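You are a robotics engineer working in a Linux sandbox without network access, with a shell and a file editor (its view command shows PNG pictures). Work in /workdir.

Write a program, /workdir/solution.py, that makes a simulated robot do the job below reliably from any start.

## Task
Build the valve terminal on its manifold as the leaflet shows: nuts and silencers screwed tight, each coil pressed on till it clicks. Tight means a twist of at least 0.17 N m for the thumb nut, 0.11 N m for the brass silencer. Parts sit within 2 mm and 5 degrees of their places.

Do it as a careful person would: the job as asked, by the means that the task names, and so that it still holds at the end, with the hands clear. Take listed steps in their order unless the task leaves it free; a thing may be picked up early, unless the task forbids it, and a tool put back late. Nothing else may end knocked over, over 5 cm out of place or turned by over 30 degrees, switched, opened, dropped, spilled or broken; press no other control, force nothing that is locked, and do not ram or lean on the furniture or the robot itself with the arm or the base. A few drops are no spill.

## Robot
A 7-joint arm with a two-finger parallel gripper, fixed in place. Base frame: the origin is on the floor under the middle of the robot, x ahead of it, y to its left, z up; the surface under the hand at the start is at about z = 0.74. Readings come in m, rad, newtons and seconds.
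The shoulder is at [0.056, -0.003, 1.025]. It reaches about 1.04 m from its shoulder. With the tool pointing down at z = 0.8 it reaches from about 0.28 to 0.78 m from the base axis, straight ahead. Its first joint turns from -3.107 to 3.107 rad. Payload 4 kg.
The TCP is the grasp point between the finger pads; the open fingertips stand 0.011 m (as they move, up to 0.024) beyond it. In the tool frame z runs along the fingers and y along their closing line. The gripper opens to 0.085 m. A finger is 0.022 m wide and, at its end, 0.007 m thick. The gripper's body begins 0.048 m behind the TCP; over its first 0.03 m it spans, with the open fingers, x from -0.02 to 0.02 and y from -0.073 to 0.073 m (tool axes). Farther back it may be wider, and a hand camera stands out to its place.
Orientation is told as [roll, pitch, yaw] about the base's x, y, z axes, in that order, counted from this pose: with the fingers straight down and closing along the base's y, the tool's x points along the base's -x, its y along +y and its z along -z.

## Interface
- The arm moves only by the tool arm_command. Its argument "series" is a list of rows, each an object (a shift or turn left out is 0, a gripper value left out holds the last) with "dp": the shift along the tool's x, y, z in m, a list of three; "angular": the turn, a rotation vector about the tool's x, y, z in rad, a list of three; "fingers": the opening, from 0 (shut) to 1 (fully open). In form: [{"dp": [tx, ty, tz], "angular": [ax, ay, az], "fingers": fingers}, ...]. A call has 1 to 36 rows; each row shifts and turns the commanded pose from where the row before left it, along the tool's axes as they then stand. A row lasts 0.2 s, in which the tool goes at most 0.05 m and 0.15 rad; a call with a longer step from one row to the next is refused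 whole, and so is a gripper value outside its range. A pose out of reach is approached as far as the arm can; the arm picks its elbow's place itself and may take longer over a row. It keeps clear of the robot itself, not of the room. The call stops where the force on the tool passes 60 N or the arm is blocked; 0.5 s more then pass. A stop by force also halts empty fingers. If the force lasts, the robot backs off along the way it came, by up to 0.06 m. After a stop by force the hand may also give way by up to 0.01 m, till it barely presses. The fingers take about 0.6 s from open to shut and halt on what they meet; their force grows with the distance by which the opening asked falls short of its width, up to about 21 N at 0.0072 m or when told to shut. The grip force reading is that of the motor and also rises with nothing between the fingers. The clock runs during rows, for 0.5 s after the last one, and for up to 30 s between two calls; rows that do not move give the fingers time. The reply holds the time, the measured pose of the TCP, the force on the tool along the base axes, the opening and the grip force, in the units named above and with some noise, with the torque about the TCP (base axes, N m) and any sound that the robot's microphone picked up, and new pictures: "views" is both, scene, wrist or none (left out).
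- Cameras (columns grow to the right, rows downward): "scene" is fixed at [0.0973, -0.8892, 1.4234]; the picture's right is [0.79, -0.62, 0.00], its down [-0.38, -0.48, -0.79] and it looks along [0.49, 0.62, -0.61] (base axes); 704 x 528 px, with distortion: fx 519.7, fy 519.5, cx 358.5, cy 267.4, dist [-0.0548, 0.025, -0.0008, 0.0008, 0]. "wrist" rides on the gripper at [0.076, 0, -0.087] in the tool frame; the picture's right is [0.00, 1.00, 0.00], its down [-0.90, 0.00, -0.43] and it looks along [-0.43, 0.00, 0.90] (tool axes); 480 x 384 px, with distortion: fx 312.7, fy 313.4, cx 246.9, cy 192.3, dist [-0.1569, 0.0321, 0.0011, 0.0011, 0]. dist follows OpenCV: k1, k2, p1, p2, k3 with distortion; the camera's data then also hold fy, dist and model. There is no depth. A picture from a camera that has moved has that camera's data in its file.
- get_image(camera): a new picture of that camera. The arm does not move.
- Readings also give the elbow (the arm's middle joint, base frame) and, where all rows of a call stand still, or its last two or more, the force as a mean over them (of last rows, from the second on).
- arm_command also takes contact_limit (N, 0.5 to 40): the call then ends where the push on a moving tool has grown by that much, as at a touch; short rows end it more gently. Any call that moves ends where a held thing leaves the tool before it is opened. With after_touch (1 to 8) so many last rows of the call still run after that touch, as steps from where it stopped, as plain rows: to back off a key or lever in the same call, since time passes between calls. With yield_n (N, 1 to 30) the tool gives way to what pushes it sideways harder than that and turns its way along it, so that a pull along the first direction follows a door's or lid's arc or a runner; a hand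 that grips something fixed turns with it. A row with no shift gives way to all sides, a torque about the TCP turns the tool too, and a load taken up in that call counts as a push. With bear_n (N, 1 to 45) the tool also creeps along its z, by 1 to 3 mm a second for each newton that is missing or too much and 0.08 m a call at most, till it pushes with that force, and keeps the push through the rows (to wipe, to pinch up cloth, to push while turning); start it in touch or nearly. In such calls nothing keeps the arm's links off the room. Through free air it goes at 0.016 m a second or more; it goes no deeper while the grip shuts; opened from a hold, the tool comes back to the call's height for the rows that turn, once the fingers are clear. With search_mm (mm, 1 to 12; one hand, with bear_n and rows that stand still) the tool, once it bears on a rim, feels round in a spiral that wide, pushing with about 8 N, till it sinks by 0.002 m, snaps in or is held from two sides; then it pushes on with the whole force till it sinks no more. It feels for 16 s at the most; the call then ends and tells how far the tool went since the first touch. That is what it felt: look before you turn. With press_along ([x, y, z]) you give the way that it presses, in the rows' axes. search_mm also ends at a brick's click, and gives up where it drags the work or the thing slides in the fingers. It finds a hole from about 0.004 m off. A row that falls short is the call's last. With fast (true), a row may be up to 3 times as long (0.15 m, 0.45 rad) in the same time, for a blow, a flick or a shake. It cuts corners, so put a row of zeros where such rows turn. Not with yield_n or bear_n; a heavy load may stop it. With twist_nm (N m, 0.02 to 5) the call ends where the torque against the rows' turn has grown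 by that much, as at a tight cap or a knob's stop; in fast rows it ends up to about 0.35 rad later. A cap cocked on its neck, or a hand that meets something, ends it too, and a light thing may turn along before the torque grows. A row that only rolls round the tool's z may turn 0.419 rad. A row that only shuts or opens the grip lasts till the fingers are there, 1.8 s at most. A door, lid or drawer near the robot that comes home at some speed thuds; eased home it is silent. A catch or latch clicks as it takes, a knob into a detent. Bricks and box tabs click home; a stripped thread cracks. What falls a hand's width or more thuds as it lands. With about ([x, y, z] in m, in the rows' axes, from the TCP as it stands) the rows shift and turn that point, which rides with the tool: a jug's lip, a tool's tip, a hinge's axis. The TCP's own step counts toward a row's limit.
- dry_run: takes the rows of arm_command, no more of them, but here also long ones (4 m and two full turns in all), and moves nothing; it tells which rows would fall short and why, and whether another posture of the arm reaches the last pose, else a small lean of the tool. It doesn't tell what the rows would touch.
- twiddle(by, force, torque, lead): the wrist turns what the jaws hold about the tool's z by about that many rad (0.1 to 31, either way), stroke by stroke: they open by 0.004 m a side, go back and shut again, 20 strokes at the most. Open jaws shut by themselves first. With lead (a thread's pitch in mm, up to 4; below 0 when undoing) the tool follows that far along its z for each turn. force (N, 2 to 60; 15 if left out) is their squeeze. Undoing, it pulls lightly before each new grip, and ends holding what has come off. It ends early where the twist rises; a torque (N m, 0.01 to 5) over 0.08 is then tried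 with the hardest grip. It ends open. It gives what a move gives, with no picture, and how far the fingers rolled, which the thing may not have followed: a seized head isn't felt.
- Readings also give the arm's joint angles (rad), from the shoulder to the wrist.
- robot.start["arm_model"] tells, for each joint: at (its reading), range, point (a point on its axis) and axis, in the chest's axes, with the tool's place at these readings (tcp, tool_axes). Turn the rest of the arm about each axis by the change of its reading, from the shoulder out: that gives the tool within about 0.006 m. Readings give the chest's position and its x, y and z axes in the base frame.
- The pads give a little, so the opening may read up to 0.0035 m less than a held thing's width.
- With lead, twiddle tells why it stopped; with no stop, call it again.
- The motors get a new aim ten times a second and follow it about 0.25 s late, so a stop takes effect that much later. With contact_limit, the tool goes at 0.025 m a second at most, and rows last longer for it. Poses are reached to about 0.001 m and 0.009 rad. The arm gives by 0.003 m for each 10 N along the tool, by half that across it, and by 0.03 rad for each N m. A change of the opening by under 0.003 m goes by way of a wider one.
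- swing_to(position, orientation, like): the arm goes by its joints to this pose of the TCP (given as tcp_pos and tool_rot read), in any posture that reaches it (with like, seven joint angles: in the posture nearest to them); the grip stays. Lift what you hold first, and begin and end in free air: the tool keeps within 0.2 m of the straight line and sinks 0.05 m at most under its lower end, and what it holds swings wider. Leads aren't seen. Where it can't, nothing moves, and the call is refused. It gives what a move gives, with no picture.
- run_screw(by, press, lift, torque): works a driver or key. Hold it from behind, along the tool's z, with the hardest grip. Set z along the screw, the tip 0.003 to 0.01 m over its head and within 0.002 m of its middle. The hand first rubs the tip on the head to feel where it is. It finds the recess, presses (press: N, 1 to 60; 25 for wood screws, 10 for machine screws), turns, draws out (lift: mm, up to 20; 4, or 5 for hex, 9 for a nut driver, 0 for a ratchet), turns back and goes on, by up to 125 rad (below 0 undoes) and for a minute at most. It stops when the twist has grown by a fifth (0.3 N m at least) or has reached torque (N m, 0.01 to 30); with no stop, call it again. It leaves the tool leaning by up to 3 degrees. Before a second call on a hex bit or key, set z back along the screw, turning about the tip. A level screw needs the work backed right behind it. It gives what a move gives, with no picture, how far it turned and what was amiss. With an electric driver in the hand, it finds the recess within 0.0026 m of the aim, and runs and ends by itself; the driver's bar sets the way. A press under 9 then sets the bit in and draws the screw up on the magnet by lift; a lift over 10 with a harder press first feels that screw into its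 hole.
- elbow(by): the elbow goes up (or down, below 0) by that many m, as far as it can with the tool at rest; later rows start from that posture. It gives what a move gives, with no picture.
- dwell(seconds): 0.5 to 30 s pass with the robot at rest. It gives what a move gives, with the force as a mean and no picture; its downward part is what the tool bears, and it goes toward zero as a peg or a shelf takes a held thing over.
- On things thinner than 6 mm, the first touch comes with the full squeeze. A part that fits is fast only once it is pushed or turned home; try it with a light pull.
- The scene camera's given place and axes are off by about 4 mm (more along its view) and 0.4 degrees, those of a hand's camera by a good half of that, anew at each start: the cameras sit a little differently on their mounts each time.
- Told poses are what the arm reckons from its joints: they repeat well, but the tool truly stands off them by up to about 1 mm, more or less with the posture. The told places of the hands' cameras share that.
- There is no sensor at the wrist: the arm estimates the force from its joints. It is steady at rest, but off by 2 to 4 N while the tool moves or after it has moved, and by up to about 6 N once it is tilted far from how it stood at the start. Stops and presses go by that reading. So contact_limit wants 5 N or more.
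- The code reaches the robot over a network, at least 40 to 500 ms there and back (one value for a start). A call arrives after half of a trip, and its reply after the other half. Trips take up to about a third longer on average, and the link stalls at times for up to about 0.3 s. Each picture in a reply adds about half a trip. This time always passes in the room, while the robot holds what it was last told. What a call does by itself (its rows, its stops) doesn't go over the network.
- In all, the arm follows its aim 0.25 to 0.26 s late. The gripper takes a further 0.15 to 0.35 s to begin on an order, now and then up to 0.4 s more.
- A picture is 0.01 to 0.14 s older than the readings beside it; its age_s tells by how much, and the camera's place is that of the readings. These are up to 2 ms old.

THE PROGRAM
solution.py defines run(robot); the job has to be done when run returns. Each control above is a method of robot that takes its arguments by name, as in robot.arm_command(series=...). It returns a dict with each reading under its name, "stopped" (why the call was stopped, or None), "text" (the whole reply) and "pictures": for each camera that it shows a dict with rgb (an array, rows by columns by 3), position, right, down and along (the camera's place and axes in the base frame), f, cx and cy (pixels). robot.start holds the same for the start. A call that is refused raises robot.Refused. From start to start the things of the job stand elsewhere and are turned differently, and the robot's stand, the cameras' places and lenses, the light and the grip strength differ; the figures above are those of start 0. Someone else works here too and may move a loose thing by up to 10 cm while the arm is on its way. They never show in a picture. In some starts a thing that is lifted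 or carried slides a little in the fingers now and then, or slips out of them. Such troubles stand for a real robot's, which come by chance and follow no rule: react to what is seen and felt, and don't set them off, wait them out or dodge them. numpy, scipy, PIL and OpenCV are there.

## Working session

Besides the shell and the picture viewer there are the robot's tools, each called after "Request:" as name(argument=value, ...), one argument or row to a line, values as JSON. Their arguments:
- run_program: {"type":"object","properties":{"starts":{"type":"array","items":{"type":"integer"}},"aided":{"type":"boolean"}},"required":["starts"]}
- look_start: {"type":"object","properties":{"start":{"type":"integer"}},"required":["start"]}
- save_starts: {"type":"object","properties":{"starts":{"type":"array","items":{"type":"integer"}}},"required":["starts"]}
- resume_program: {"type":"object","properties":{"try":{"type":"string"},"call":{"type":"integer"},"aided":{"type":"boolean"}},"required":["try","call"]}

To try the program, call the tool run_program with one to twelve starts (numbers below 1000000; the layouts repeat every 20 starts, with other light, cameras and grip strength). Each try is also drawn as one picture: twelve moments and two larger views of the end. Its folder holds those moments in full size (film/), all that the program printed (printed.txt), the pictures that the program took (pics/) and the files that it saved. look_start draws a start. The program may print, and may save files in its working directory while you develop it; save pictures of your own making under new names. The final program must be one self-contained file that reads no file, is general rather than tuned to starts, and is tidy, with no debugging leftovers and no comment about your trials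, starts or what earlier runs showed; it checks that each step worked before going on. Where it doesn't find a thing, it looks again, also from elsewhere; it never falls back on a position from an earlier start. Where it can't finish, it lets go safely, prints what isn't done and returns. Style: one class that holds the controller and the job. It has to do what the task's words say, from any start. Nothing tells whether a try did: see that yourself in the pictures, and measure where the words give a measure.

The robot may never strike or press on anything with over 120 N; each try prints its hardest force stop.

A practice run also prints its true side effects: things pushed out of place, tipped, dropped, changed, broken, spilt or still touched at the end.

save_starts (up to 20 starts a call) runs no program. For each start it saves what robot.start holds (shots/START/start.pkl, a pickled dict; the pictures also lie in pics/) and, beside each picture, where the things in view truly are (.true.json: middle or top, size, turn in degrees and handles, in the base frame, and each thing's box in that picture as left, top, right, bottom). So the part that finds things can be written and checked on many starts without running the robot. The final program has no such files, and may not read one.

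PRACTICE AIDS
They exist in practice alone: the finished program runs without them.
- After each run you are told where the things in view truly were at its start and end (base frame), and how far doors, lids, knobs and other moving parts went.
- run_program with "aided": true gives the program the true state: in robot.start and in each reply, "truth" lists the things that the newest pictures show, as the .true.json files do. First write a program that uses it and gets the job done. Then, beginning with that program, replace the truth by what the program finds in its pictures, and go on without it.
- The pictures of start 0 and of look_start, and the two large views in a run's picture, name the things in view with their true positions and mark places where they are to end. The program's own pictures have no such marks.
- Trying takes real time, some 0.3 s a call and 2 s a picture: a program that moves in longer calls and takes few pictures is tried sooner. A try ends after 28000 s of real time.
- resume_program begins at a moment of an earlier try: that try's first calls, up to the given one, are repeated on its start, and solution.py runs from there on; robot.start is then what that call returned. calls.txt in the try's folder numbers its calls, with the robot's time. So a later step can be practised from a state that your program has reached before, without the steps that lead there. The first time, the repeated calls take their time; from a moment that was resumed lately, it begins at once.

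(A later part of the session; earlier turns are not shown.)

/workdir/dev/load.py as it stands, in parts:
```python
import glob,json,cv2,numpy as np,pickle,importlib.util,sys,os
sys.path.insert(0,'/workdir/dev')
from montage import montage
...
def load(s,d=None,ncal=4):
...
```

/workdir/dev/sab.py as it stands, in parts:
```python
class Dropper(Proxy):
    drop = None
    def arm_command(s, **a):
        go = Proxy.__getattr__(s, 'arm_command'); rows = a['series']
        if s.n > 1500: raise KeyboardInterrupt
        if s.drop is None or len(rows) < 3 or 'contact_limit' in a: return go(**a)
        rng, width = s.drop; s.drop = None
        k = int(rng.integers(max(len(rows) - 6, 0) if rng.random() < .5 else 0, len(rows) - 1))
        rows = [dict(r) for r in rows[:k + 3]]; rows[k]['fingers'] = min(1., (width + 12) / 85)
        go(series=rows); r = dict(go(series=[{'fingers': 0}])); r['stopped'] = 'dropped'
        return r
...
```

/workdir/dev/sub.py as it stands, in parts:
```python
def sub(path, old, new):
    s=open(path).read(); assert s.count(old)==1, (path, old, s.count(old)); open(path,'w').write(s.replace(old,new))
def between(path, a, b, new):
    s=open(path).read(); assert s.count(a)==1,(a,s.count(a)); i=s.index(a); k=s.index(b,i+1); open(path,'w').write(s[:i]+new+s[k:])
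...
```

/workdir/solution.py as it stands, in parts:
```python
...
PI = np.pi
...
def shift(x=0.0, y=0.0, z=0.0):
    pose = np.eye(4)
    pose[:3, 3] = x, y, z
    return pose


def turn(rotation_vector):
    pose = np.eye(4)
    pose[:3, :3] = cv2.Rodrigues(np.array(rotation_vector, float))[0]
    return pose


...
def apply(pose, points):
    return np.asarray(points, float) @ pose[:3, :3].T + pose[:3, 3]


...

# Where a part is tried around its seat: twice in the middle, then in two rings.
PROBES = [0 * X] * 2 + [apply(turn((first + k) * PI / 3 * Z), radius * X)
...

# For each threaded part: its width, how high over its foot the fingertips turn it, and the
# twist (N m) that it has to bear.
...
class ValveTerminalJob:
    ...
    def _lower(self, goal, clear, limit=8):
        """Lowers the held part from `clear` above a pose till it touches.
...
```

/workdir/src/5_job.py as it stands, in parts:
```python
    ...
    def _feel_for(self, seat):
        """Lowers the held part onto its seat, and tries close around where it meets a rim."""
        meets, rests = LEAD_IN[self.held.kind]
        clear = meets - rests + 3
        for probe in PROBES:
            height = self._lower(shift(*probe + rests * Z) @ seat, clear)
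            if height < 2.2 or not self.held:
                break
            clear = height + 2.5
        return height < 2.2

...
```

View /tmp/m.png

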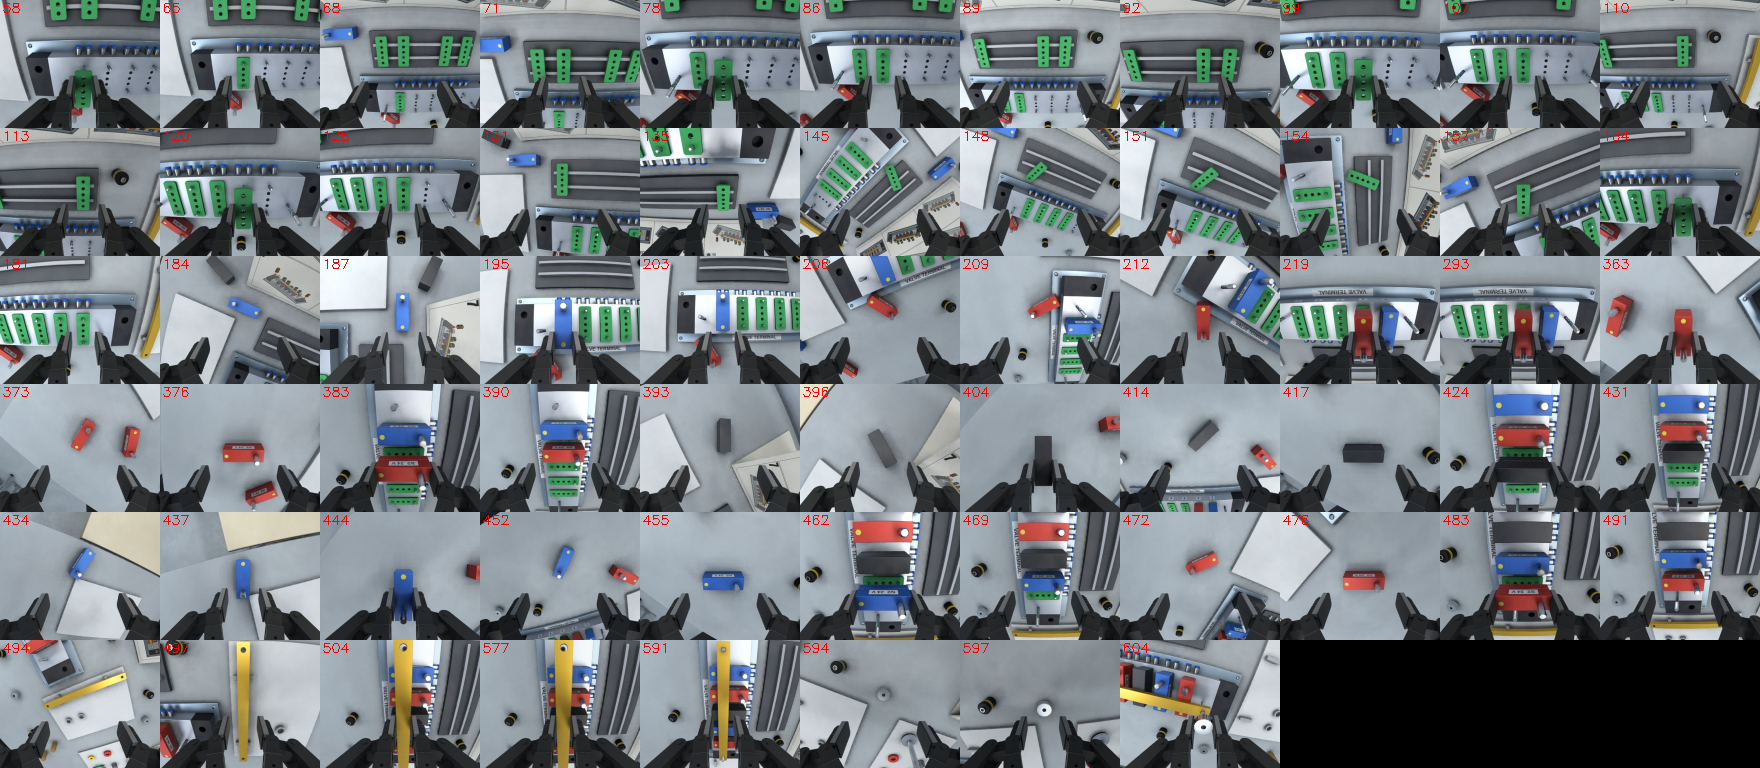

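```bash
cd /workdir; python - <<'E'
import cv2,glob,numpy as np
F=sorted(glob.glob('/workdir/runs/025_start107/pics/*wrist.png'),key=lambda f:int(f.split('/')[-1].split('_')[0]))
calls=[l.split() for l in open('/workdir/runs/025_start107/calls.txt')]
G=[c[0] for c in calls if c[-1]=='get_image']
T=[]
for f,n in zip(F[-len(G):],G):
    if int(n) in (212,219,293,504,577,591):
        im=cv2.resize(cv2.imread(f),(600,480),interpolation=cv2.INTER_CUBIC); cv2.putText(im,n,(2,22),0,.7,(0,0,255)); T.append(im)
cv2.imwrite('/tmp/m.png',np.vstack([np.hstack(T[i:i+3]) for i in range(0,len(T),3)]))
E
awk '$1>=216 && $1<=240 || $1>=502 && $1<=522 || $1>=574 && $1<=591' runs/025_start107/calls.txt | sed 's/arm_command/ac/; s/ s / /' | paste -sd'|'; cat runs/025_start107/pics/$(ls runs/025_start107/pics | grep json | sed -n 20p)
```

```text
216 348.0 ac|217 353.8 ac|218 355.0 dwell|219 355.2 get_image|220 356.9 ac|221 357.8 ac|222 358.7 ac|223 360.1 ac|224 361.8 dwell|225 362.7 ac|226 363.6 ac|227 364.5 ac|228 366.6 ac|229 368.3 dwell|230 369.2 ac|231 370.1 ac|232 371.0 ac|233 372.6 ac|234 374.3 dwell|235 375.3 ac|236 376.1 ac|237 377.1 ac|238 378.6 ac|239 380.3 dwell|240 381.2 ac|502 753.0 ac|503 754.2 dwell|504 754.4 get_image|505 755.9 ac|506 756.8 ac|507 759.7 ac|508 761.4 dwell|509 762.2 ac|510 763.1 ac|511 764.0 ac|512 765.7 ac|513 767.4 dwell|514 768.3 ac|515 769.2 ac|516 770.1 ac|517 772.0 ac|518 773.6 dwell|519 774.5 ac|520 775.5 ac|521 776.4 ac|522 778.2 ac|574 843.0 ac|575 844.1 ac|576 845.2 dwell|577 845.5 get_image|578 846.9 ac|579 847.8 ac|580 848.7 ac|581 851.6 ac|582 853.4 dwell|583 854.3 ac|584 855.2 ac|585 856.1 ac|586 857.8 ac|587 859.5 dwell|588 860.8 ac|589 862.2 ac|590 863.4 dwell|591 863.6 get_image
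{"position": [0.6503, 0.3377, 0.9117], "right": [0.0011, -1.0, -0.0022], "down": [-0.9026, -0.002, 0.4305], "along": [-0.4305, 0.0015, -0.9026], "f": 312.7, "cx": 246.9, "cy": 192.3, "fy": 313.4, "dist": [-0.1569, 0.0321, 0.0011, 0.0011, 0], "model": "radial", "age_s": 0.123}
```

View /tmp/m.png

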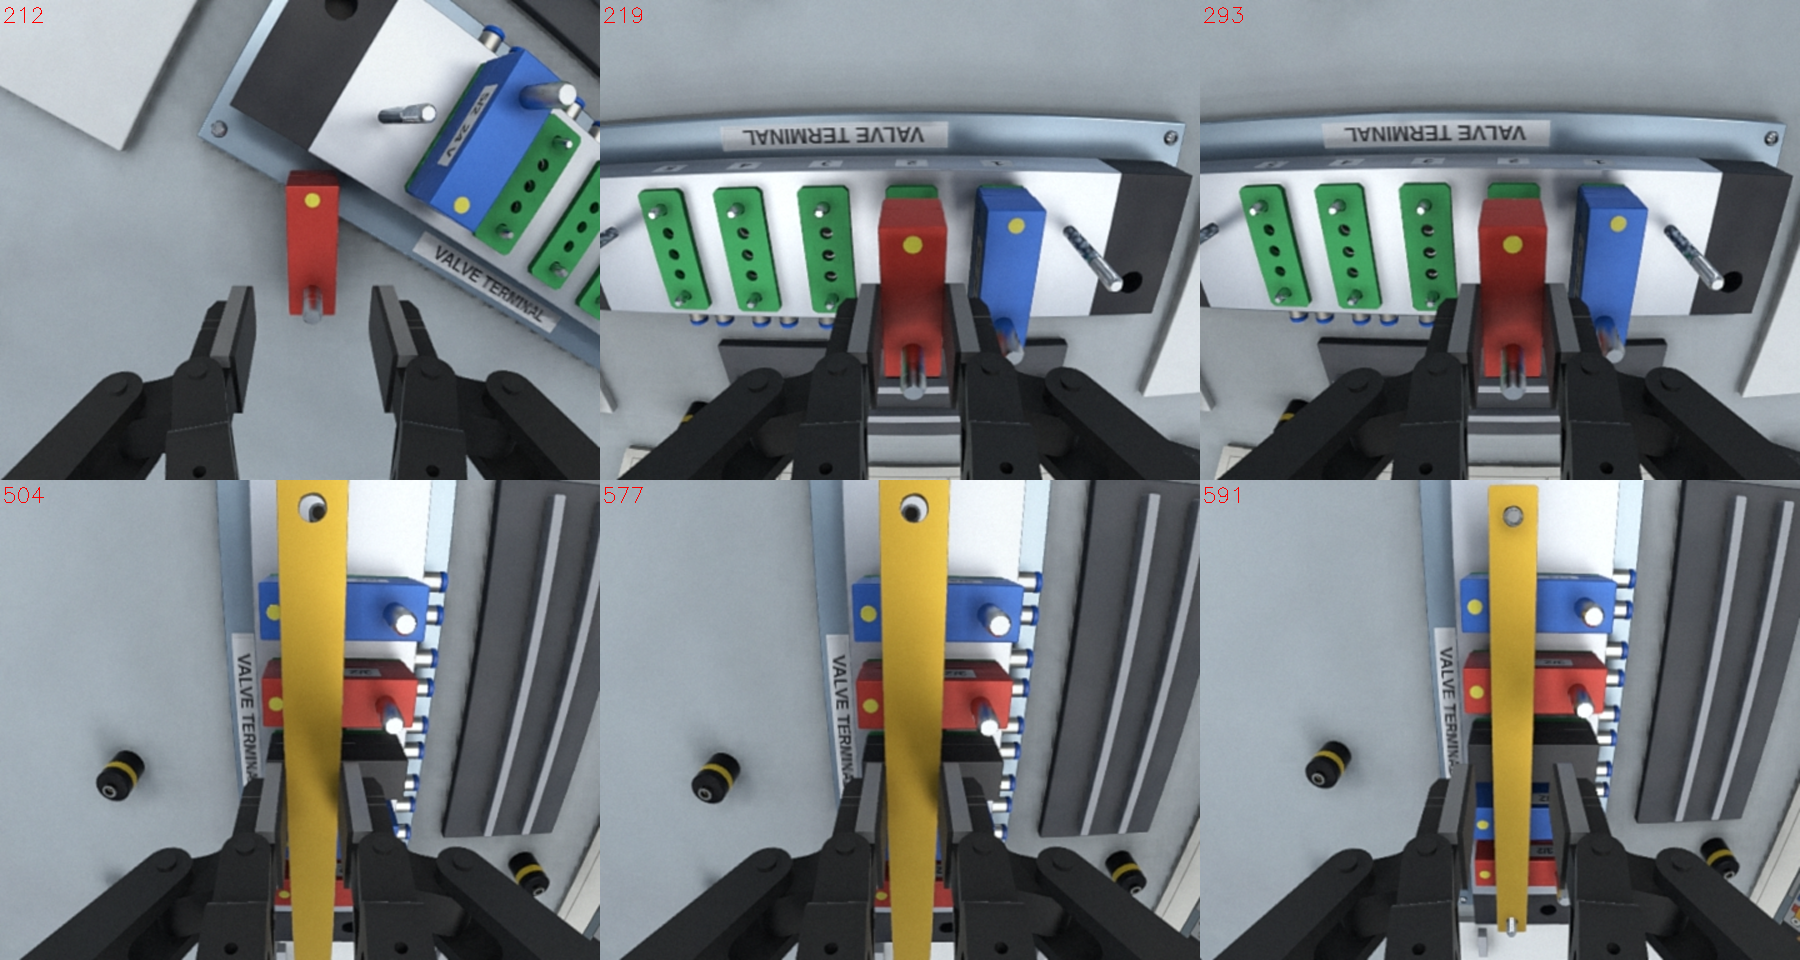

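```bash
cd /workdir; python - <<'E'
import json,glob,numpy as np
F=sorted(glob.glob('/workdir/runs/025_start107/pics/*wrist.json'),key=lambda f:int(f.split('/')[-1].split('_')[0]))
calls=[l.split() for l in open('/workdir/runs/025_start107/calls.txt')]
G=[c[0] for c in calls if c[-1]=='get_image']
M=np.array([[0,1,0],[-.9026,0,-.4305],[-.4305,0,.9026]])
for f,n in zip(F[-len(G):],G):
    if int(n) in (195,203,212,219,293,383,497,504,577,591):
        c=json.load(open(f)); C=np.array([c['right'],c['down'],c['along']]); Rt=C.T@M
        p=np.array(c['position'])*1000-Rt@[76,0,-87]
        print(n,p.round(1),'z',Rt[:,2].round(3),'y',Rt[:,1].round(3))
E
for d in runs/022_start* runs/023_start*; do echo -n "$d: "; grep -E "HIGH" $d/printed.txt | grep -v ";" | awk '{print $4$5":"$6}' | paste -sd' ' | cut -c1-250; done
```

```text
195 [529.3 337.9 839. ] z [ 0.503  0.008 -0.864] y [ 0.006 -1.    -0.006]
203 [508.7 336.8 853.4] z [ 0.493  0.001 -0.87 ] y [ 0.007 -1.     0.002]
212 [472.4 365.3 831.8] z [ 0.183  0.012 -0.983] y [ 0.515 -0.853  0.086]
219 [559.5 299.5 842.8] z [ 0.    -0.004 -1.   ] y [-0.006  1.    -0.004]
293 [560.6 298.9 843.1] z [-0.003 -0.003 -1.   ] y [-0.014  1.    -0.003]
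383 [559.6 297.8 829.5] z [ 0.004  0.007 -1.   ] y [1.    0.009 0.004]
497 [617.3  39.5 827.2] z [-0.002 -0.002 -1.   ] y [ 0.005 -1.     0.002]
504 [549.4 282.2 861.5] z [-0.002  0.002 -1.   ] y [ 1.     0.014 -0.002]
577 [550.7 282.7 860.6] z [ 0.007 -0.    -1.   ] y [1.    0.011 0.007]
591 [549.8 282.7 876.1] z [ 0.001 -0.001 -1.   ] y [1.    0.01  0.001]
runs/022_start41: thumbnut:2.4
runs/022_start42: 
runs/022_start43: solenoidcoil:16.0
runs/022_start45: 
runs/022_start46: 
runs/022_start47: solenoidcoil:18.1 solenoidcoil:18.4 solenoidcoil:18.1 solenoidcoil:18.2 solenoidcoil:18.0 solenoidcoil:18.5 solenoidcoil:18.1 solenoidcoil:18.5 solenoidcoil:7.7
runs/022_start49: 
runs/022_start50: 
runs/022_start53: sealplate:9.5
runs/022_start54: 
runs/022_start55: thumbnut:3.5 thumbnut:2.8
runs/022_start56: 
runs/023_start60: 
runs/023_start61: 
runs/023_start62: 
runs/023_start64: 
runs/023_start65: 
runs/023_start68: 
runs/023_start71: bluevalve:2.8
runs/023_start72: 
runs/023_start76: solenoidcoil:18.3 solenoidcoil:18.0 solenoidcoil:18.5 solenoidcoil:18.2 solenoidcoil:17.9 solenoidcoil:18.3 solenoidcoil:18.0 solenoidcoil:18.3 solenoidcoil:17.5 solenoidcoil:18.5 solenoidcoil:5.1
runs/023_start77: sealplate:8.4 sealplate:8.3 sealplate:8.2 solenoidcoil:2.4
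runs/023_start78: 
runs/023_start79: solenoidcoil:16.5 solenoidcoil:16.6 solenoidcoil:16.6 solenoidcoil:16.9 solenoidcoil:5.5 solenoidcoil:3.8 solenoidcoil:2.8
```

```bash
cd /workdir; cat > /tmp/e.py <<'E'
import sys; sys.path.insert(0,'/workdir/dev')
from sub import *
between(H,'# Where a part is tried around its seat','# For each threaded part','''# How a part is tried on its seat: twice squarely, turned a little either way, then in two rings.
PROBES = ([turn(yaw * Z) for yaw in (0, 0, 0.008, -0.008)]
          + [shift(*apply(turn((first + k) * PI / 3 * Z), radius * X))
             for radius, first in ((1.3, 0), (2.4, 0.5)) for k in (0, 3, 1, 4, 2, 5)])

''')
sub(J,"self._lower(shift(*probe + rests * Z) @ seat, clear)","self._lower(shift(z=rests) @ seat @ probe, clear)")
E
python /tmp/e.py; awk 'length>100' src/*.py; cat src/[0-9]*.py > solution.py; python -c "
import solution as s, numpy as np
print(len(s.PROBES), [p[:2,3].round(1).tolist() for p in s.PROBES][3:7])"; sed -n '/def _bears/,/# -------/p' src/5_job.py; cp -r src dev/src_028; cp solution.py dev/clean_028.py
```

```text
16 [[0.0, 0.0], [1.3, 0.0], [-1.3, 0.0], [0.7, 1.1]]
    def _bears(self, twist):
        """Whether the gripped part stops a slow turn with this twist (N m)."""
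        self._roll(1.1, stride=0.05, twist_nm=twist)
        return "torque" in str(self.reply["stopped"])

    def _tighten(self, part, strokes=2):
        """Turns a part with the hardest grip; False unless it comes to bear its twist.

        The twist is tried at the start of each stroke that follows the given number of them.
        """
        thread = THREADS[part.kind]
        tool = self._turning_pose(part, np.arctan2(part.pose[1, 3], part.pose[0, 3]) + PI)
        if not self._travel(tool @ shift(z=-HOVER), thread.width + 8):
            raise RuntimeError(f"the arm doesn't get to the {part.kind}")
        self._settle(tool @ shift(z=-HOVER + 10))
        self._slide(tool, 4.0, contact_limit=8)
        for margin in [None] * strokes + [1.1] * 3 + [1.0] * 4:
            self._regrip(part, STROKE)
            tight = margin is not None and self._bears(margin * thread.twist)
            self._roll(self._wrist(self.aim).roll + STROKE / 2, PITCH / 2, 0.2)
            if tight:
                break
        self._grip(thread.width + RELEASE)
        self._slide(self.aim @ shift(z=-HOVER), 12.0)
        return tight

    def _confirm(self, part, tight=True):
        """Notes what is in doubt about a part that has been made fast."""
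        if not tight:
            self.doubts.append(f"a {part.kind} slips in the fingers before it bears its twist")
        if not self._is_seated(part):
            self.doubts.append(f"a {part.kind} is fast, but doesn't show squarely on its seat")

    # ------------------------------------------------------------------------ the job
```

Request:
run_program(
  starts=[120,121,122,124,125,127,128,132,136,137,138,139],
)

```text
start 120: the program ran to its end; ended at 1417 s after 721 calls; force stops 0; side effects: none; picture: runs/028_start120/film.png
truly, at the start (base frame, m): seal plate middle [0.679, -0.097, 0.758], turned -90.0 degrees; seal plate middle [0.679, -0.14, 0.758], turned -90.0 degrees; seal plate middle [0.679, -0.183, 0.758], turned -90.0 degrees; seal plate middle [0.679, -0.226, 0.758], turned -90.0 degrees; seal plate middle [0.679, -0.269, 0.758], turned -90.0 degrees; blue valve middle [0.383, -0.09, 0.763], turned 145.0 degrees; red valve middle [0.398, 0.128, 0.763], turned -47.0 degrees; blanking block middle [0.447, 0.034, 0.757], turned 105.0 degrees; blue valve middle [0.767, 0.162, 0.763], turned 152.0 degrees; red valve middle [0.493, 0.113, 0.771], turned 125.0 degrees; clamp bar middle [0.595, -0.412, 0.762], turned 0.0 degrees; thumb nut middle [0.754, -0.572, 0.749], turned 130.0 degrees; thumb nut middle [0.497, -0.553, 0.757], turned -93.0 degrees; solenoid coil middle [0.786, -0.407, 0.753], turned 131.0 degrees; solenoid coil middle [0.644, -0.337, 0.753], turned -137.0 degrees; solenoid coil middle [0.33, -0.326, 0.753], turned 37.0 degrees
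truly, at the end (base frame, m): seal plate middle [0.56, -0.114, 0.776], turned -90.0 degrees; seal plate middle [0.56, -0.152, 0.776], turned -90.0 degrees; seal plate middle [0.56, -0.19, 0.776], turned -90.0 degrees; blue valve middle [0.56, -0.114, 0.801], turned -90.0 degrees; red valve middle [0.56, -0.266, 0.801], turned -90.0 degrees; blanking block middle [0.56, -0.19, 0.791], turned 90.0 degrees; blue valve middle [0.56, -0.228, 0.801], turned -90.0 degrees; red valve middle [0.56, -0.152, 0.801], turned -90.0 degrees; clamp bar middle [0.549, -0.19, 0.808], turned -90.0 degrees; thumb nut middle [0.55, -0.08, 0.82], turned -24.0 degrees; thumb nut middle [0.55, -0.3, 0.821], turned 174.0 degrees; solenoid coil middle [0.579, -0.266, 0.818], turned -153.0 degrees; solenoid coil middle [0.579, -0.114, 0.817], turned -110.0 degrees; solenoid coil middle [0.579, -0.152, 0.817], turned 31.0 degrees; solenoid coil middle [0.579, -0.228, 0.818], turned 91.0 degrees; brass silencer middle [0.578, -0.042, 0.788], turned 103.0 degrees
The valve terminal is built.

start 121: the program ran to its end; ended at 1355 s after 705 calls; force stops 0; side effects: none; picture: runs/028_start121/film.png
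truly, at the start (base frame, m): seal plate middle [0.693, 0.244, 0.758], turned -92.0 degrees; seal plate middle [0.691, 0.201, 0.758], turned -92.0 degrees; seal plate middle [0.69, 0.158, 0.758], turned -92.0 degrees; seal plate middle [0.689, 0.115, 0.758], turned -92.0 degrees; seal plate middle [0.688, 0.072, 0.758], turned -92.0 degrees; blue valve middle [0.502, 0.551, 0.768], turned 35.0 degrees; red valve middle [0.447, 0.285, 0.763], turned 79.0 degrees; blanking block middle [0.598, 0.35, 0.761], turned 41.0 degrees; blue valve middle [0.577, 0.58, 0.763], turned -85.0 degrees; red valve middle [0.681, 0.392, 0.769], turned -32.0 degrees; clamp bar middle [0.595, -0.066, 0.762], turned -1.0 degrees; thumb nut middle [0.398, -0.222, 0.749], turned 10.0 degrees; thumb nut middle [0.75, -0.167, 0.749], turned 99.0 degrees; solenoid coil middle [0.647, -0.1, 0.761], turned -37.0 degrees; solenoid coil middle [0.374, -0.142, 0.753], turned 112.0 degrees; solenoid coil middle [0.522, -0.029, 0.755], turned -132.0 degrees
truly, at the end (base frame, m): seal plate middle [0.56, 0.237, 0.776], turned -90.0 degrees; seal plate middle [0.56, 0.198, 0.776], turned -90.0 degrees; seal plate middle [0.56, 0.122, 0.776], turned -90.0 degrees; seal plate middle [0.56, 0.16, 0.776], turned -90.0 degrees; seal plate middle [0.56, 0.085, 0.776], turned -90.0 degrees; blue valve middle [0.56, 0.236, 0.801], turned -90.0 degrees; red valve middle [0.56, 0.198, 0.801], turned -90.0 degrees; blanking block middle [0.56, 0.16, 0.791], turned 90.0 degrees; blue valve middle [0.56, 0.122, 0.801], turned -90.0 degrees; red valve middle [0.56, 0.085, 0.801], turned -90.0 degrees; clamp bar middle [0.551, 0.16, 0.808], turned 90.0 degrees; thumb nut middle [0.55, 0.27, 0.821], turned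 157.0 degrees; thumb nut middle [0.55, 0.05, 0.82], turned -23.0 degrees; solenoid coil middle [0.579, 0.236, 0.818], turned -56.0 degrees; solenoid coil middle [0.579, 0.122, 0.817], turned 149.0 degrees; solenoid coil middle [0.579, 0.084, 0.817], turned -140.0 degrees
The valve terminal is built.

start 122: the program ran to its end; ended at 758 s after 386 calls; force stops 0; side effects: none; picture: runs/028_start122/film.png
truly, at the start (base frame, m): seal plate middle [0.69, 0.222, 0.758], turned -92.0 degrees; seal plate middle [0.689, 0.179, 0.758], turned -92.0 degrees; seal plate middle [0.687, 0.136, 0.758], turned -92.0 degrees; seal plate middle [0.686, 0.093, 0.758], turned -92.0 degrees; seal plate middle [0.685, 0.05, 0.758], turned -92.0 degrees; blue valve middle [0.369, 0.383, 0.763], turned 143.0 degrees; red valve middle [0.712, 0.297, 0.763], turned 97.0 degrees; blanking block middle [0.505, 0.265, 0.761], turned 0.0 degrees; blue valve middle [0.437, 0.251, 0.763], turned 176.0 degrees; red valve middle [0.545, 0.532, 0.771], turned 67.0 degrees; clamp bar middle [0.595, -0.062, 0.762], turned 0.0 degrees; thumb nut middle [0.423, -0.131, 0.749], turned -4.0 degrees; thumb nut middle [0.728, -0.022, 0.749], turned 136.0 degrees; solenoid coil middle [0.385, -0.078, 0.753], turned -150.0 degrees; solenoid coil middle [0.474, -0.182, 0.761], turned 7.0 degrees; solenoid coil middle [0.616, 0.045, 0.761], turned -92.0 degrees
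truly, at the end (base frame, m): seal plate middle [0.56, 0.16, 0.776], turned -90.0 degrees; seal plate middle [0.56, 0.122, 0.776], turned -90.0 degrees; seal plate middle [0.56, 0.084, 0.776], turned -90.0 degrees; blue valve middle [0.56, 0.122, 0.801], turned -90.0 degrees; red valve middle [0.56, 0.198, 0.801], turned -90.0 degrees; blanking block middle [0.56, 0.16, 0.791], turned 90.0 degrees; blue valve middle [0.56, 0.236, 0.801], turned -90.0 degrees; red valve middle [0.56, 0.084, 0.801], turned -90.0 degrees; clamp bar middle [0.551, 0.159, 0.808], turned 90.0 degrees; thumb nut middle [0.588, 0.365, 0.751], turned 129.0 degrees; thumb nut middle [0.55, 0.05, 0.822], turned -138.0 degrees; solenoid coil middle [0.385, -0.078, 0.753], turned -150.0 degrees; solenoid coil middle [0.474, -0.182, 0.761], turned 7.0 degrees; solenoid coil middle [0.616, 0.045, 0.761], turned -92.0 degrees; solenoid coil middle [0.762, -0.247, 0.753], turned 39.0 degrees; brass silencer middle [0.445, 0.084, 0.761], turned 59.0 degrees
Stopped: the thumb nut isn't on its thread any more. Not done: the thumb nuts, the solenoid coils, the brass silencers.

start 124: the program ran to its end; ended at 1598 s after 776 calls; force stops 0; side effects: none; picture: runs/028_start124/film.png
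truly, at the start (base frame, m): seal plate middle [0.691, 0.134, 0.758], turned -87.0 degrees; seal plate middle [0.694, 0.091, 0.758], turned -87.0 degrees; seal plate middle [0.696, 0.048, 0.758], turned -87.0 degrees; seal plate middle [0.699, 0.005, 0.758], turned -87.0 degrees; seal plate middle [0.701, -0.038, 0.758], turned -87.0 degrees; blue valve middle [0.433, 0.321, 0.763], turned -143.0 degrees; red valve middle [0.655, 0.511, 0.763], turned -107.0 degrees; blanking block middle [0.482, 0.433, 0.761], turned -102.0 degrees; blue valve middle [0.792, 0.411, 0.763], turned 84.0 degrees; red valve middle [0.686, 0.253, 0.763], turned 110.0 degrees; clamp bar middle [0.595, -0.112, 0.762], turned 0.0 degrees; thumb nut middle [0.592, -0.262, 0.757], turned -31.0 degrees; thumb nut middle [0.639, -0.196, 0.757], turned -167.0 degrees; solenoid coil middle [0.793, -0.245, 0.753], turned 75.0 degrees; solenoid coil middle [0.42, -0.269, 0.753], turned 93.0 degrees; solenoid coil middle [0.798, -0.201, 0.753], turned -118.0 degrees
truly, at the end (base frame, m): seal plate middle [0.56, 0.186, 0.776], turned -90.0 degrees; seal plate middle [0.56, 0.148, 0.776], turned -90.0 degrees; seal plate middle [0.56, 0.11, 0.776], turned -90.0 degrees; seal plate middle [0.56, 0.072, 0.776], turned 90.0 degrees; seal plate middle [0.56, 0.034, 0.776], turned 90.0 degrees; blue valve middle [0.56, 0.186, 0.801], turned -90.0 degrees; red valve middle [0.56, 0.034, 0.801], turned -90.0 degrees; blanking block middle [0.56, 0.11, 0.791], turned -89.0 degrees; blue valve middle [0.56, 0.072, 0.801], turned -89.0 degrees; red valve middle [0.56, 0.148, 0.801], turned -90.0 degrees; clamp bar middle [0.551, 0.11, 0.808], turned 90.0 degrees; thumb nut middle [0.55, 0.22,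 0.821], turned 56.0 degrees; thumb nut middle [0.55, 0.0, 0.82], turned 63.0 degrees; solenoid coil middle [0.579, 0.034, 0.817], turned 62.0 degrees; solenoid coil middle [0.579, 0.148, 0.818], turned -163.0 degrees; solenoid coil middle [0.579, 0.072, 0.817], turned 6.0 degrees
The thumb nut slipped out of the fingers; looking for it.
The thumb nut slipped out of the fingers; looking for it.
The valve terminal is built.

start 125: the program ran to its end; ended at 1332 s after 665 calls; force stops 0; side effects: none; picture: runs/028_start125/film.png
truly, at the start (base frame, m): seal plate middle [0.684, 0.317, 0.758], turned -91.0 degrees; seal plate middle [0.683, 0.274, 0.758], turned -91.0 degrees; seal plate middle [0.682, 0.231, 0.758], turned -91.0 degrees; seal plate middle [0.681, 0.188, 0.758], turned -91.0 degrees; seal plate middle [0.681, 0.146, 0.758], turned -91.0 degrees; blue valve middle [0.61, 0.474, 0.771], turned 103.0 degrees; red valve middle [0.341, 0.211, 0.763], turned 70.0 degrees; blanking block middle [0.646, 0.388, 0.757], turned 83.0 degrees; blue valve middle [0.722, 0.405, 0.763], turned -16.0 degrees; red valve middle [0.367, 0.531, 0.763], turned -119.0 degrees; clamp bar middle [0.595, -0.012, 0.762], turned 0.0 degrees; thumb nut middle [0.557, -0.059, 0.757], turned -147.0 degrees; thumb nut middle [0.42, -0.087, 0.749], turned 9.0 degrees; solenoid coil middle [0.637, -0.19, 0.753], turned -3.0 degrees; solenoid coil middle [0.42, -0.251, 0.753], turned -116.0 degrees; solenoid coil middle [0.762, -0.21, 0.753], turned 165.0 degrees
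truly, at the end (base frame, m): seal plate middle [0.56, 0.135, 0.776], turned -90.0 degrees; seal plate middle [0.56, 0.249, 0.776], turned -90.0 degrees; seal plate middle [0.56, 0.211, 0.776], turned -90.0 degrees; seal plate middle [0.56, 0.173, 0.776], turned -90.0 degrees; blue valve middle [0.56, 0.286, 0.801], turned -90.0 degrees; red valve middle [0.56, 0.248, 0.801], turned -90.0 degrees; blanking block middle [0.56, 0.21, 0.791], turned 90.0 degrees; blue valve middle [0.56, 0.172, 0.801], turned -90.0 degrees; red valve middle [0.56, 0.135, 0.801], turned -90.0 degrees; clamp bar middle [0.55, 0.21, 0.808], turned 90.0 degrees; thumb nut middle [0.55, 0.1, 0.821], turned -62.0 degrees; thumb nut middle [0.55, 0.32, 0.821], turned -31.0 degrees; solenoid coil middle [0.579, 0.248, 0.817], turned 68.0 degrees; solenoid coil middle [0.579, 0.172, 0.817], turned -81.0 degrees; solenoid coil middle [0.579, 0.135, 0.817], turned 126.0 degrees; solenoid coil middle [0.579, 0.286, 0.817], turned -162.0 degrees
The valve terminal is built.

start 127: the program ran to its end; ended at 1272 s after 713 calls; force stops 0; side effects: none; picture: runs/028_start127/film.png
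truly, at the start (base frame, m): seal plate middle [0.682, 0.371, 0.758], turned -89.0 degrees; seal plate middle [0.682, 0.328, 0.758], turned -89.0 degrees; seal plate middle [0.683, 0.285, 0.758], turned -89.0 degrees; seal plate middle [0.683, 0.242, 0.758], turned -89.0 degrees; seal plate middle [0.683, 0.199, 0.758], turned -89.0 degrees; blue valve middle [0.476, 0.654, 0.763], turned 167.0 degrees; red valve middle [0.342, 0.542, 0.763], turned -72.0 degrees; blanking block middle [0.776, 0.531, 0.753], turned 154.0 degrees; blue valve middle [0.722, 0.455, 0.763], turned -1.0 degrees; red valve middle [0.484, 0.365, 0.768], turned 121.0 degrees; clamp bar middle [0.595, 0.038, 0.762], turned 0.0 degrees; thumb nut middle [0.398, 0.107, 0.749], turned 119.0 degrees; thumb nut middle [0.757, -0.141, 0.749], turned -129.0 degrees; solenoid coil middle [0.428, 0.227, 0.753], turned 26.0 degrees; solenoid coil middle [0.363, -0.04, 0.753], turned 52.0 degrees; solenoid coil middle [0.714, 0.139, 0.753], turned -67.0 degrees
truly, at the end (base frame, m): seal plate middle [0.56, 0.336, 0.776], turned 90.0 degrees; seal plate middle [0.56, 0.298, 0.776], turned -90.0 degrees; seal plate middle [0.56, 0.26, 0.776], turned -90.0 degrees; seal plate middle [0.56, 0.222, 0.776], turned -90.0 degrees; blue valve middle [0.56, 0.222, 0.801], turned -90.0 degrees; red valve middle [0.56, 0.184, 0.801], turned -90.0 degrees; blanking block middle [0.56, 0.26, 0.791], turned -90.0 degrees; blue valve middle [0.56, 0.336, 0.801], turned -90.0 degrees; red valve middle [0.56, 0.298, 0.801], turned -90.0 degrees; clamp bar middle [0.549, 0.26, 0.808], turned 90.0 degrees; thumb nut middle [0.55, 0.15, 0.821], turned -154.0 degrees; thumb nut middle [0.55, 0.37, 0.821], turned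 163.0 degrees; solenoid coil middle [0.579, 0.336, 0.817], turned -10.0 degrees; solenoid coil middle [0.579, 0.184, 0.817], turned 124.0 degrees; solenoid coil middle [0.579, 0.298, 0.818], turned -46.0 degrees; solenoid coil middle [0.579, 0.222, 0.817], turned 39.0 degrees
The valve terminal is built.

start 128: the program ran to its end; ended at 1559 s after 932 calls; force stops 0; side effects: none; picture: runs/028_start128/film.png
truly, at the start (base frame, m): seal plate middle [0.692, 0.288, 0.758], turned -94.0 degrees; seal plate middle [0.689, 0.246, 0.758], turned -94.0 degrees; seal plate middle [0.686, 0.203, 0.758], turned -94.0 degrees; seal plate middle [0.683, 0.16, 0.758], turned -94.0 degrees; seal plate middle [0.68, 0.117, 0.758], turned -94.0 degrees; blue valve middle [0.468, 0.561, 0.771], turned -35.0 degrees; red valve middle [0.662, 0.39, 0.763], turned 88.0 degrees; blanking block middle [0.379, 0.327, 0.753], turned 15.0 degrees; blue valve middle [0.548, 0.517, 0.771], turned 19.0 degrees; red valve middle [0.761, 0.538, 0.763], turned -102.0 degrees; clamp bar middle [0.595, -0.012, 0.762], turned 0.0 degrees; thumb nut middle [0.704, 0.049, 0.749], turned -67.0 degrees; thumb nut middle [0.384, 0.176, 0.749], turned -49.0 degrees; solenoid coil middle [0.774, -0.124, 0.753], turned 55.0 degrees; solenoid coil middle [0.486, -0.139, 0.761], turned 19.0 degrees; solenoid coil middle [0.809, -0.062, 0.753], turned 40.0 degrees
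truly, at the end (base frame, m): seal plate middle [0.56, 0.286, 0.776], turned -90.0 degrees; seal plate middle [0.56, 0.248, 0.776], turned -90.0 degrees; seal plate middle [0.56, 0.21, 0.776], turned -90.0 degrees; seal plate middle [0.56, 0.172, 0.776], turned -90.0 degrees; seal plate middle [0.56, 0.134, 0.776], turned -90.0 degrees; blue valve middle [0.56, 0.172, 0.801], turned -90.0 degrees; red valve middle [0.56, 0.134, 0.801], turned -90.0 degrees; blanking block middle [0.56, 0.21, 0.791], turned 90.0 degrees; blue valve middle [0.56, 0.286, 0.801], turned -90.0 degrees; red valve middle [0.56, 0.248, 0.801], turned -90.0 degrees; clamp bar middle [0.55, 0.21, 0.808], turned 90.0 degrees; thumb nut middle [0.55, 0.1, 0.821], turned 42.0 degrees; thumb nut middle [0.55, 0.32, 0.821], turned -122.0 degrees; solenoid coil middle [0.579, 0.172, 0.818], turned -52.0 degrees; solenoid coil middle [0.579, 0.286, 0.818], turned 31.0 degrees; solenoid coil middle [0.579, 0.134, 0.818], turned -134.0 degrees
The red valve slipped out of the fingers; looking for it.
The blue valve slipped out of the fingers; looking for it.
The red valve slipped out of the fingers; looking for it.
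The valve terminal is built.

start 132: the program ran to its end; ended at 1305 s after 724 calls; force stops 0; side effects: none; picture: runs/028_start132/film.png
truly, at the start (base frame, m): seal plate middle [0.687, 0.28, 0.758], turned -89.0 degrees; seal plate middle [0.688, 0.237, 0.758], turned -89.0 degrees; seal plate middle [0.688, 0.194, 0.758], turned -89.0 degrees; seal plate middle [0.689, 0.151, 0.758], turned -89.0 degrees; seal plate middle [0.69, 0.108, 0.758], turned -89.0 degrees; blue valve middle [0.585, 0.623, 0.763], turned 124.0 degrees; red valve middle [0.459, 0.318, 0.763], turned -141.0 degrees; blanking block middle [0.681, 0.36, 0.753], turned 133.0 degrees; blue valve middle [0.634, 0.485, 0.771], turned -151.0 degrees; red valve middle [0.529, 0.415, 0.771], turned -121.0 degrees; clamp bar middle [0.595, -0.012, 0.762], turned 0.0 degrees; thumb nut middle [0.503, -0.053, 0.757], turned -38.0 degrees; thumb nut middle [0.335, 0.01, 0.749], turned -144.0 degrees; solenoid coil middle [0.765, -0.201, 0.753], turned -101.0 degrees; solenoid coil middle [0.473, -0.149, 0.761], turned -86.0 degrees; solenoid coil middle [0.661, 0.051, 0.753], turned 42.0 degrees
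truly, at the end (base frame, m): seal plate middle [0.56, 0.286, 0.776], turned -90.0 degrees; seal plate middle [0.56, 0.248, 0.776], turned -89.0 degrees; seal plate middle [0.56, 0.21, 0.776], turned -90.0 degrees; seal plate middle [0.56, 0.172, 0.776], turned -90.0 degrees; seal plate middle [0.56, 0.134, 0.776], turned -90.0 degrees; blue valve middle [0.56, 0.173, 0.801], turned -90.0 degrees; red valve middle [0.559, 0.249, 0.801], turned -90.0 degrees; blanking block middle [0.56, 0.21, 0.791], turned 90.0 degrees; blue valve middle [0.56, 0.286, 0.801], turned -90.0 degrees; red valve middle [0.56, 0.134, 0.801], turned -90.0 degrees; clamp bar middle [0.55, 0.21, 0.808], turned 90.0 degrees; thumb nut middle [0.55, 0.1, 0.822], turned -16.0 degrees; thumb nut middle [0.55, 0.32, 0.82], turned -37.0 degrees; solenoid coil middle [0.579, 0.172, 0.818], turned 2.0 degrees; solenoid coil middle [0.578, 0.249, 0.818], turned -4.0 degrees; solenoid coil middle [0.579, 0.286, 0.817], turned 35.0 degrees
The valve terminal is built.

start 136: the program ran to its end; ended at 64 s after 28 calls; force stops 0; side effects: none; picture: runs/028_start136/film.png
truly, at the start (base frame, m): seal plate middle [0.679, 0.171, 0.758], turned -90.0 degrees; seal plate middle [0.679, 0.128, 0.758], turned -90.0 degrees; seal plate middle [0.679, 0.085, 0.758], turned -90.0 degrees; seal plate middle [0.679, 0.042, 0.758], turned -90.0 degrees; seal plate middle [0.679, -0.001, 0.758], turned -90.0 degrees; blue valve middle [0.526, 0.479, 0.771], turned -93.0 degrees; red valve middle [0.375, 0.088, 0.763], turned 16.0 degrees; blanking block middle [0.524, 0.419, 0.761], turned 168.0 degrees; blue valve middle [0.696, 0.288, 0.763], turned 115.0 degrees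; red valve middle [0.46, 0.378, 0.771], turned -172.0 degrees; clamp bar middle [0.595, -0.112, 0.762], turned 0.0 degrees; thumb nut middle [0.764, -0.191, 0.749], turned -17.0 degrees; thumb nut middle [0.387, -0.258, 0.749], turned -46.0 degrees; solenoid coil middle [0.849, -0.16, 0.753], turned 40.0 degrees; solenoid coil middle [0.41, -0.187, 0.753], turned -41.0 degrees; solenoid coil middle [0.69, -0.064, 0.753], turned -173.0 degrees
truly, at the end (base frame, m): seal plate middle [0.679, 0.171, 0.758], turned -90.0 degrees; seal plate middle [0.679, 0.128, 0.758], turned -90.0 degrees; seal plate middle [0.679, 0.085, 0.758], turned -90.0 degrees; seal plate middle [0.679, 0.042, 0.758], turned -90.0 degrees; seal plate middle [0.679, -0.001, 0.758], turned -90.0 degrees; blue valve middle [0.526, 0.479, 0.771], turned -93.0 degrees; red valve middle [0.375, 0.088, 0.763], turned 16.0 degrees; blanking block middle [0.524, 0.419, 0.761], turned 168.0 degrees; blue valve middle [0.696, 0.288, 0.763], turned 115.0 degrees; red valve middle [0.46, 0.378, 0.771], turned -172.0 degrees; clamp bar middle [0.595, -0.112, 0.762], turned 0.0 degrees; thumb nut middle [0.764, -0.191, 0.749], turned -17.0 degrees; thumb nut middle [0.387, -0.258, 0.749], turned -46.0 degrees; solenoid coil middle [0.849, -0.16, 0.753], turned 40.0 degrees; solenoid coil middle [0.41, -0.187, 0.753], turned -41.0 degrees; solenoid coil middle [0.69, -0.064, 0.753], turned -173.0 degrees
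Stopped: the manifold wasn't found. Not done: finding the manifold and the parts, the seal plates, the valves and the blanking block, the clamp bar, the thumb nuts, the solenoid coils, the brass silencers.

start 137: the program ran to its end; ended at 1579 s after 862 calls; force stops 0; side effects: none; picture: runs/028_start137/film.png
truly, at the start (base frame, m): seal plate middle [0.688, 0.275, 0.758], turned -86.0 degrees; seal plate middle [0.691, 0.232, 0.758], turned -86.0 degrees; seal plate middle [0.693, 0.189, 0.758], turned -86.0 degrees; seal plate middle [0.696, 0.147, 0.758], turned -86.0 degrees; seal plate middle [0.699, 0.104, 0.758], turned -86.0 degrees; blue valve middle [0.383, 0.441, 0.763], turned -120.0 degrees; red valve middle [0.753, 0.544, 0.763], turned 178.0 degrees; blanking block middle [0.728, 0.453, 0.753], turned -169.0 degrees; blue valve middle [0.439, 0.234, 0.763], turned 46.0 degrees; red valve middle [0.705, 0.613, 0.763], turned 5.0 degrees; clamp bar middle [0.595, -0.012, 0.762], turned 0.0 degrees; thumb nut middle [0.774, -0.127, 0.749], turned -77.0 degrees; thumb nut middle [0.763, -0.053, 0.749], turned -43.0 degrees; solenoid coil middle [0.337, -0.087, 0.753], turned -34.0 degrees; solenoid coil middle [0.509, 0.069, 0.761], turned -77.0 degrees; solenoid coil middle [0.614, -0.076, 0.761], turned -88.0 degrees
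truly, at the end (base frame, m): seal plate middle [0.56, 0.287, 0.776], turned -90.0 degrees; seal plate middle [0.56, 0.248, 0.776], turned -90.0 degrees; seal plate middle [0.56, 0.211, 0.776], turned -90.0 degrees; seal plate middle [0.56, 0.172, 0.776], turned -90.0 degrees; seal plate middle [0.56, 0.134, 0.776], turned -90.0 degrees; blue valve middle [0.56, 0.173, 0.801], turned -90.0 degrees; red valve middle [0.56, 0.248, 0.801], turned -90.0 degrees; blanking block middle [0.56, 0.21, 0.791], turned -90.0 degrees; blue valve middle [0.56, 0.286, 0.801], turned -89.0 degrees; red valve middle [0.56, 0.134, 0.801], turned -90.0 degrees; clamp bar middle [0.55, 0.211, 0.808], turned 90.0 degrees; thumb nut middle [0.55, 0.32, 0.821], turned 157.0 degrees; thumb nut middle [0.55, 0.1, 0.821], turned -68.0 degrees; solenoid coil middle [0.579, 0.248, 0.818], turned 48.0 degrees; solenoid coil middle [0.579, 0.135, 0.818], turned -26.0 degrees; solenoid coil middle [0.579, 0.173, 0.818], turned 87.0 degrees
The red valve slipped out of the fingers; looking for it.
The solenoid coil slipped out of the fingers; looking for it.
The valve terminal is built.

start 138: the program ran to its end; ended at 1855 s after 819 calls; force stops 0; side effects: none; picture: runs/028_start138/film.png
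truly, at the start (base frame, m): seal plate middle [0.688, -0.093, 0.758], turned -92.0 degrees; seal plate middle [0.686, -0.136, 0.758], turned -92.0 degrees; seal plate middle [0.685, -0.179, 0.758], turned -92.0 degrees; seal plate middle [0.683, -0.222, 0.758], turned -92.0 degrees; seal plate middle [0.682, -0.265, 0.758], turned -92.0 degrees; blue valve middle [0.42, 0.017, 0.763], turned -146.0 degrees; red valve middle [0.522, 0.146, 0.771], turned -2.0 degrees; blanking block middle [0.541, 0.246, 0.753], turned 138.0 degrees; blue valve middle [0.71, 0.025, 0.763], turned -169.0 degrees; red valve middle [0.726, 0.174, 0.763], turned -45.0 degrees; clamp bar middle [0.595, -0.412, 0.762], turned 0.0 degrees; thumb nut middle [0.386, -0.39, 0.749], turned -152.0 degrees; thumb nut middle [0.414, -0.217, 0.749], turned -45.0 degrees; solenoid coil middle [0.51, -0.291, 0.761], turned 167.0 degrees; solenoid coil middle [0.685, -0.352, 0.753], turned -83.0 degrees; solenoid coil middle [0.611, -0.326, 0.761], turned 56.0 degrees
truly, at the end (base frame, m): seal plate middle [0.56, -0.114, 0.776], turned -90.0 degrees; seal plate middle [0.56, -0.152, 0.776], turned -90.0 degrees; seal plate middle [0.56, -0.19, 0.776], turned -90.0 degrees; seal plate middle [0.56, -0.228, 0.776], turned -90.0 degrees; blue valve middle [0.56, -0.114, 0.801], turned -90.0 degrees; red valve middle [0.56, -0.152, 0.801], turned -90.0 degrees; blanking block middle [0.56, -0.19, 0.791], turned 90.0 degrees; blue valve middle [0.56, -0.228, 0.801], turned -90.0 degrees; red valve middle [0.56, -0.266, 0.801], turned -90.0 degrees; clamp bar middle [0.549, -0.19, 0.808], turned -90.0 degrees; thumb nut middle [0.55, -0.08, 0.82], turned -39.0 degrees; thumb nut middle [0.55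, -0.3, 0.821], turned -163.0 degrees; solenoid coil middle [0.579, -0.114, 0.817], turned 135.0 degrees; solenoid coil middle [0.579, -0.266, 0.818], turned -9.0 degrees; solenoid coil middle [0.579, -0.152, 0.817], turned 0.0 degrees; solenoid coil middle [0.579, -0.228, 0.818], turned 166.0 degrees
Not confirmed: a thumb nut slips in the fingers before it bears its twist.
Not confirmed: a brass silencer slips in the fingers before it bears its twist.
Not confirmed: a brass silencer slips in the fingers before it bears its twist.

start 139: the program ran to its end; ended at 1398 s after 749 calls; force stops 0; side effects: none; picture: runs/028_start139/film.png
truly, at the start (base frame, m): seal plate middle [0.688, 0.341, 0.758], turned -87.0 degrees; seal plate middle [0.69, 0.298, 0.758], turned -87.0 degrees; seal plate middle [0.692, 0.255, 0.758], turned -87.0 degrees; seal plate middle [0.694, 0.212, 0.758], turned -87.0 degrees; seal plate middle [0.696, 0.169, 0.758], turned -87.0 degrees; blue valve middle [0.519, 0.51, 0.771], turned 160.0 degrees; red valve middle [0.812, 0.538, 0.763], turned 13.0 degrees; blanking block middle [0.374, 0.539, 0.753], turned -2.0 degrees; blue valve middle [0.697, 0.405, 0.763], turned 88.0 degrees; red valve middle [0.442, 0.32, 0.763], turned -52.0 degrees; clamp bar middle [0.605, 0.046, 0.762], turned 0.0 degrees; thumb nut middle [0.802, -0.009, 0.749], turned -162.0 degrees; thumb nut middle [0.674, -0.14, 0.749], turned -91.0 degrees; solenoid coil middle [0.326, 0.157, 0.753], turned 29.0 degrees; solenoid coil middle [0.316, 0.077, 0.753], turned 14.0 degrees; solenoid coil middle [0.64, 0.107, 0.751], turned 83.0 degrees
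truly, at the end (base frame, m): seal plate middle [0.56, 0.298, 0.776], turned -90.0 degrees; seal plate middle [0.56, 0.26, 0.776], turned -90.0 degrees; seal plate middle [0.56, 0.184, 0.776], turned -90.0 degrees; seal plate middle [0.56, 0.222, 0.776], turned -90.0 degrees; blue valve middle [0.56, 0.223, 0.801], turned -90.0 degrees; red valve middle [0.56, 0.185, 0.801], turned -90.0 degrees; blanking block middle [0.56, 0.26, 0.791], turned 90.0 degrees; blue valve middle [0.56, 0.336, 0.801], turned -90.0 degrees; red valve middle [0.56, 0.298, 0.801], turned -89.0 degrees; clamp bar middle [0.55, 0.261, 0.808], turned 90.0 degrees; thumb nut middle [0.55, 0.37, 0.82], turned 98.0 degrees; thumb nut middle [0.55, 0.15, 0.821], turned 51.0 degrees; solenoid coil middle [0.579, 0.336, 0.817], turned -8.0 degrees; solenoid coil middle [0.579, 0.223, 0.818], turned -10.0 degrees; solenoid coil middle [0.579, 0.185, 0.818], turned -12.0 degrees; solenoid coil middle [0.579, 0.299, 0.817], turned 9.0 degrees
The valve terminal is built.
```

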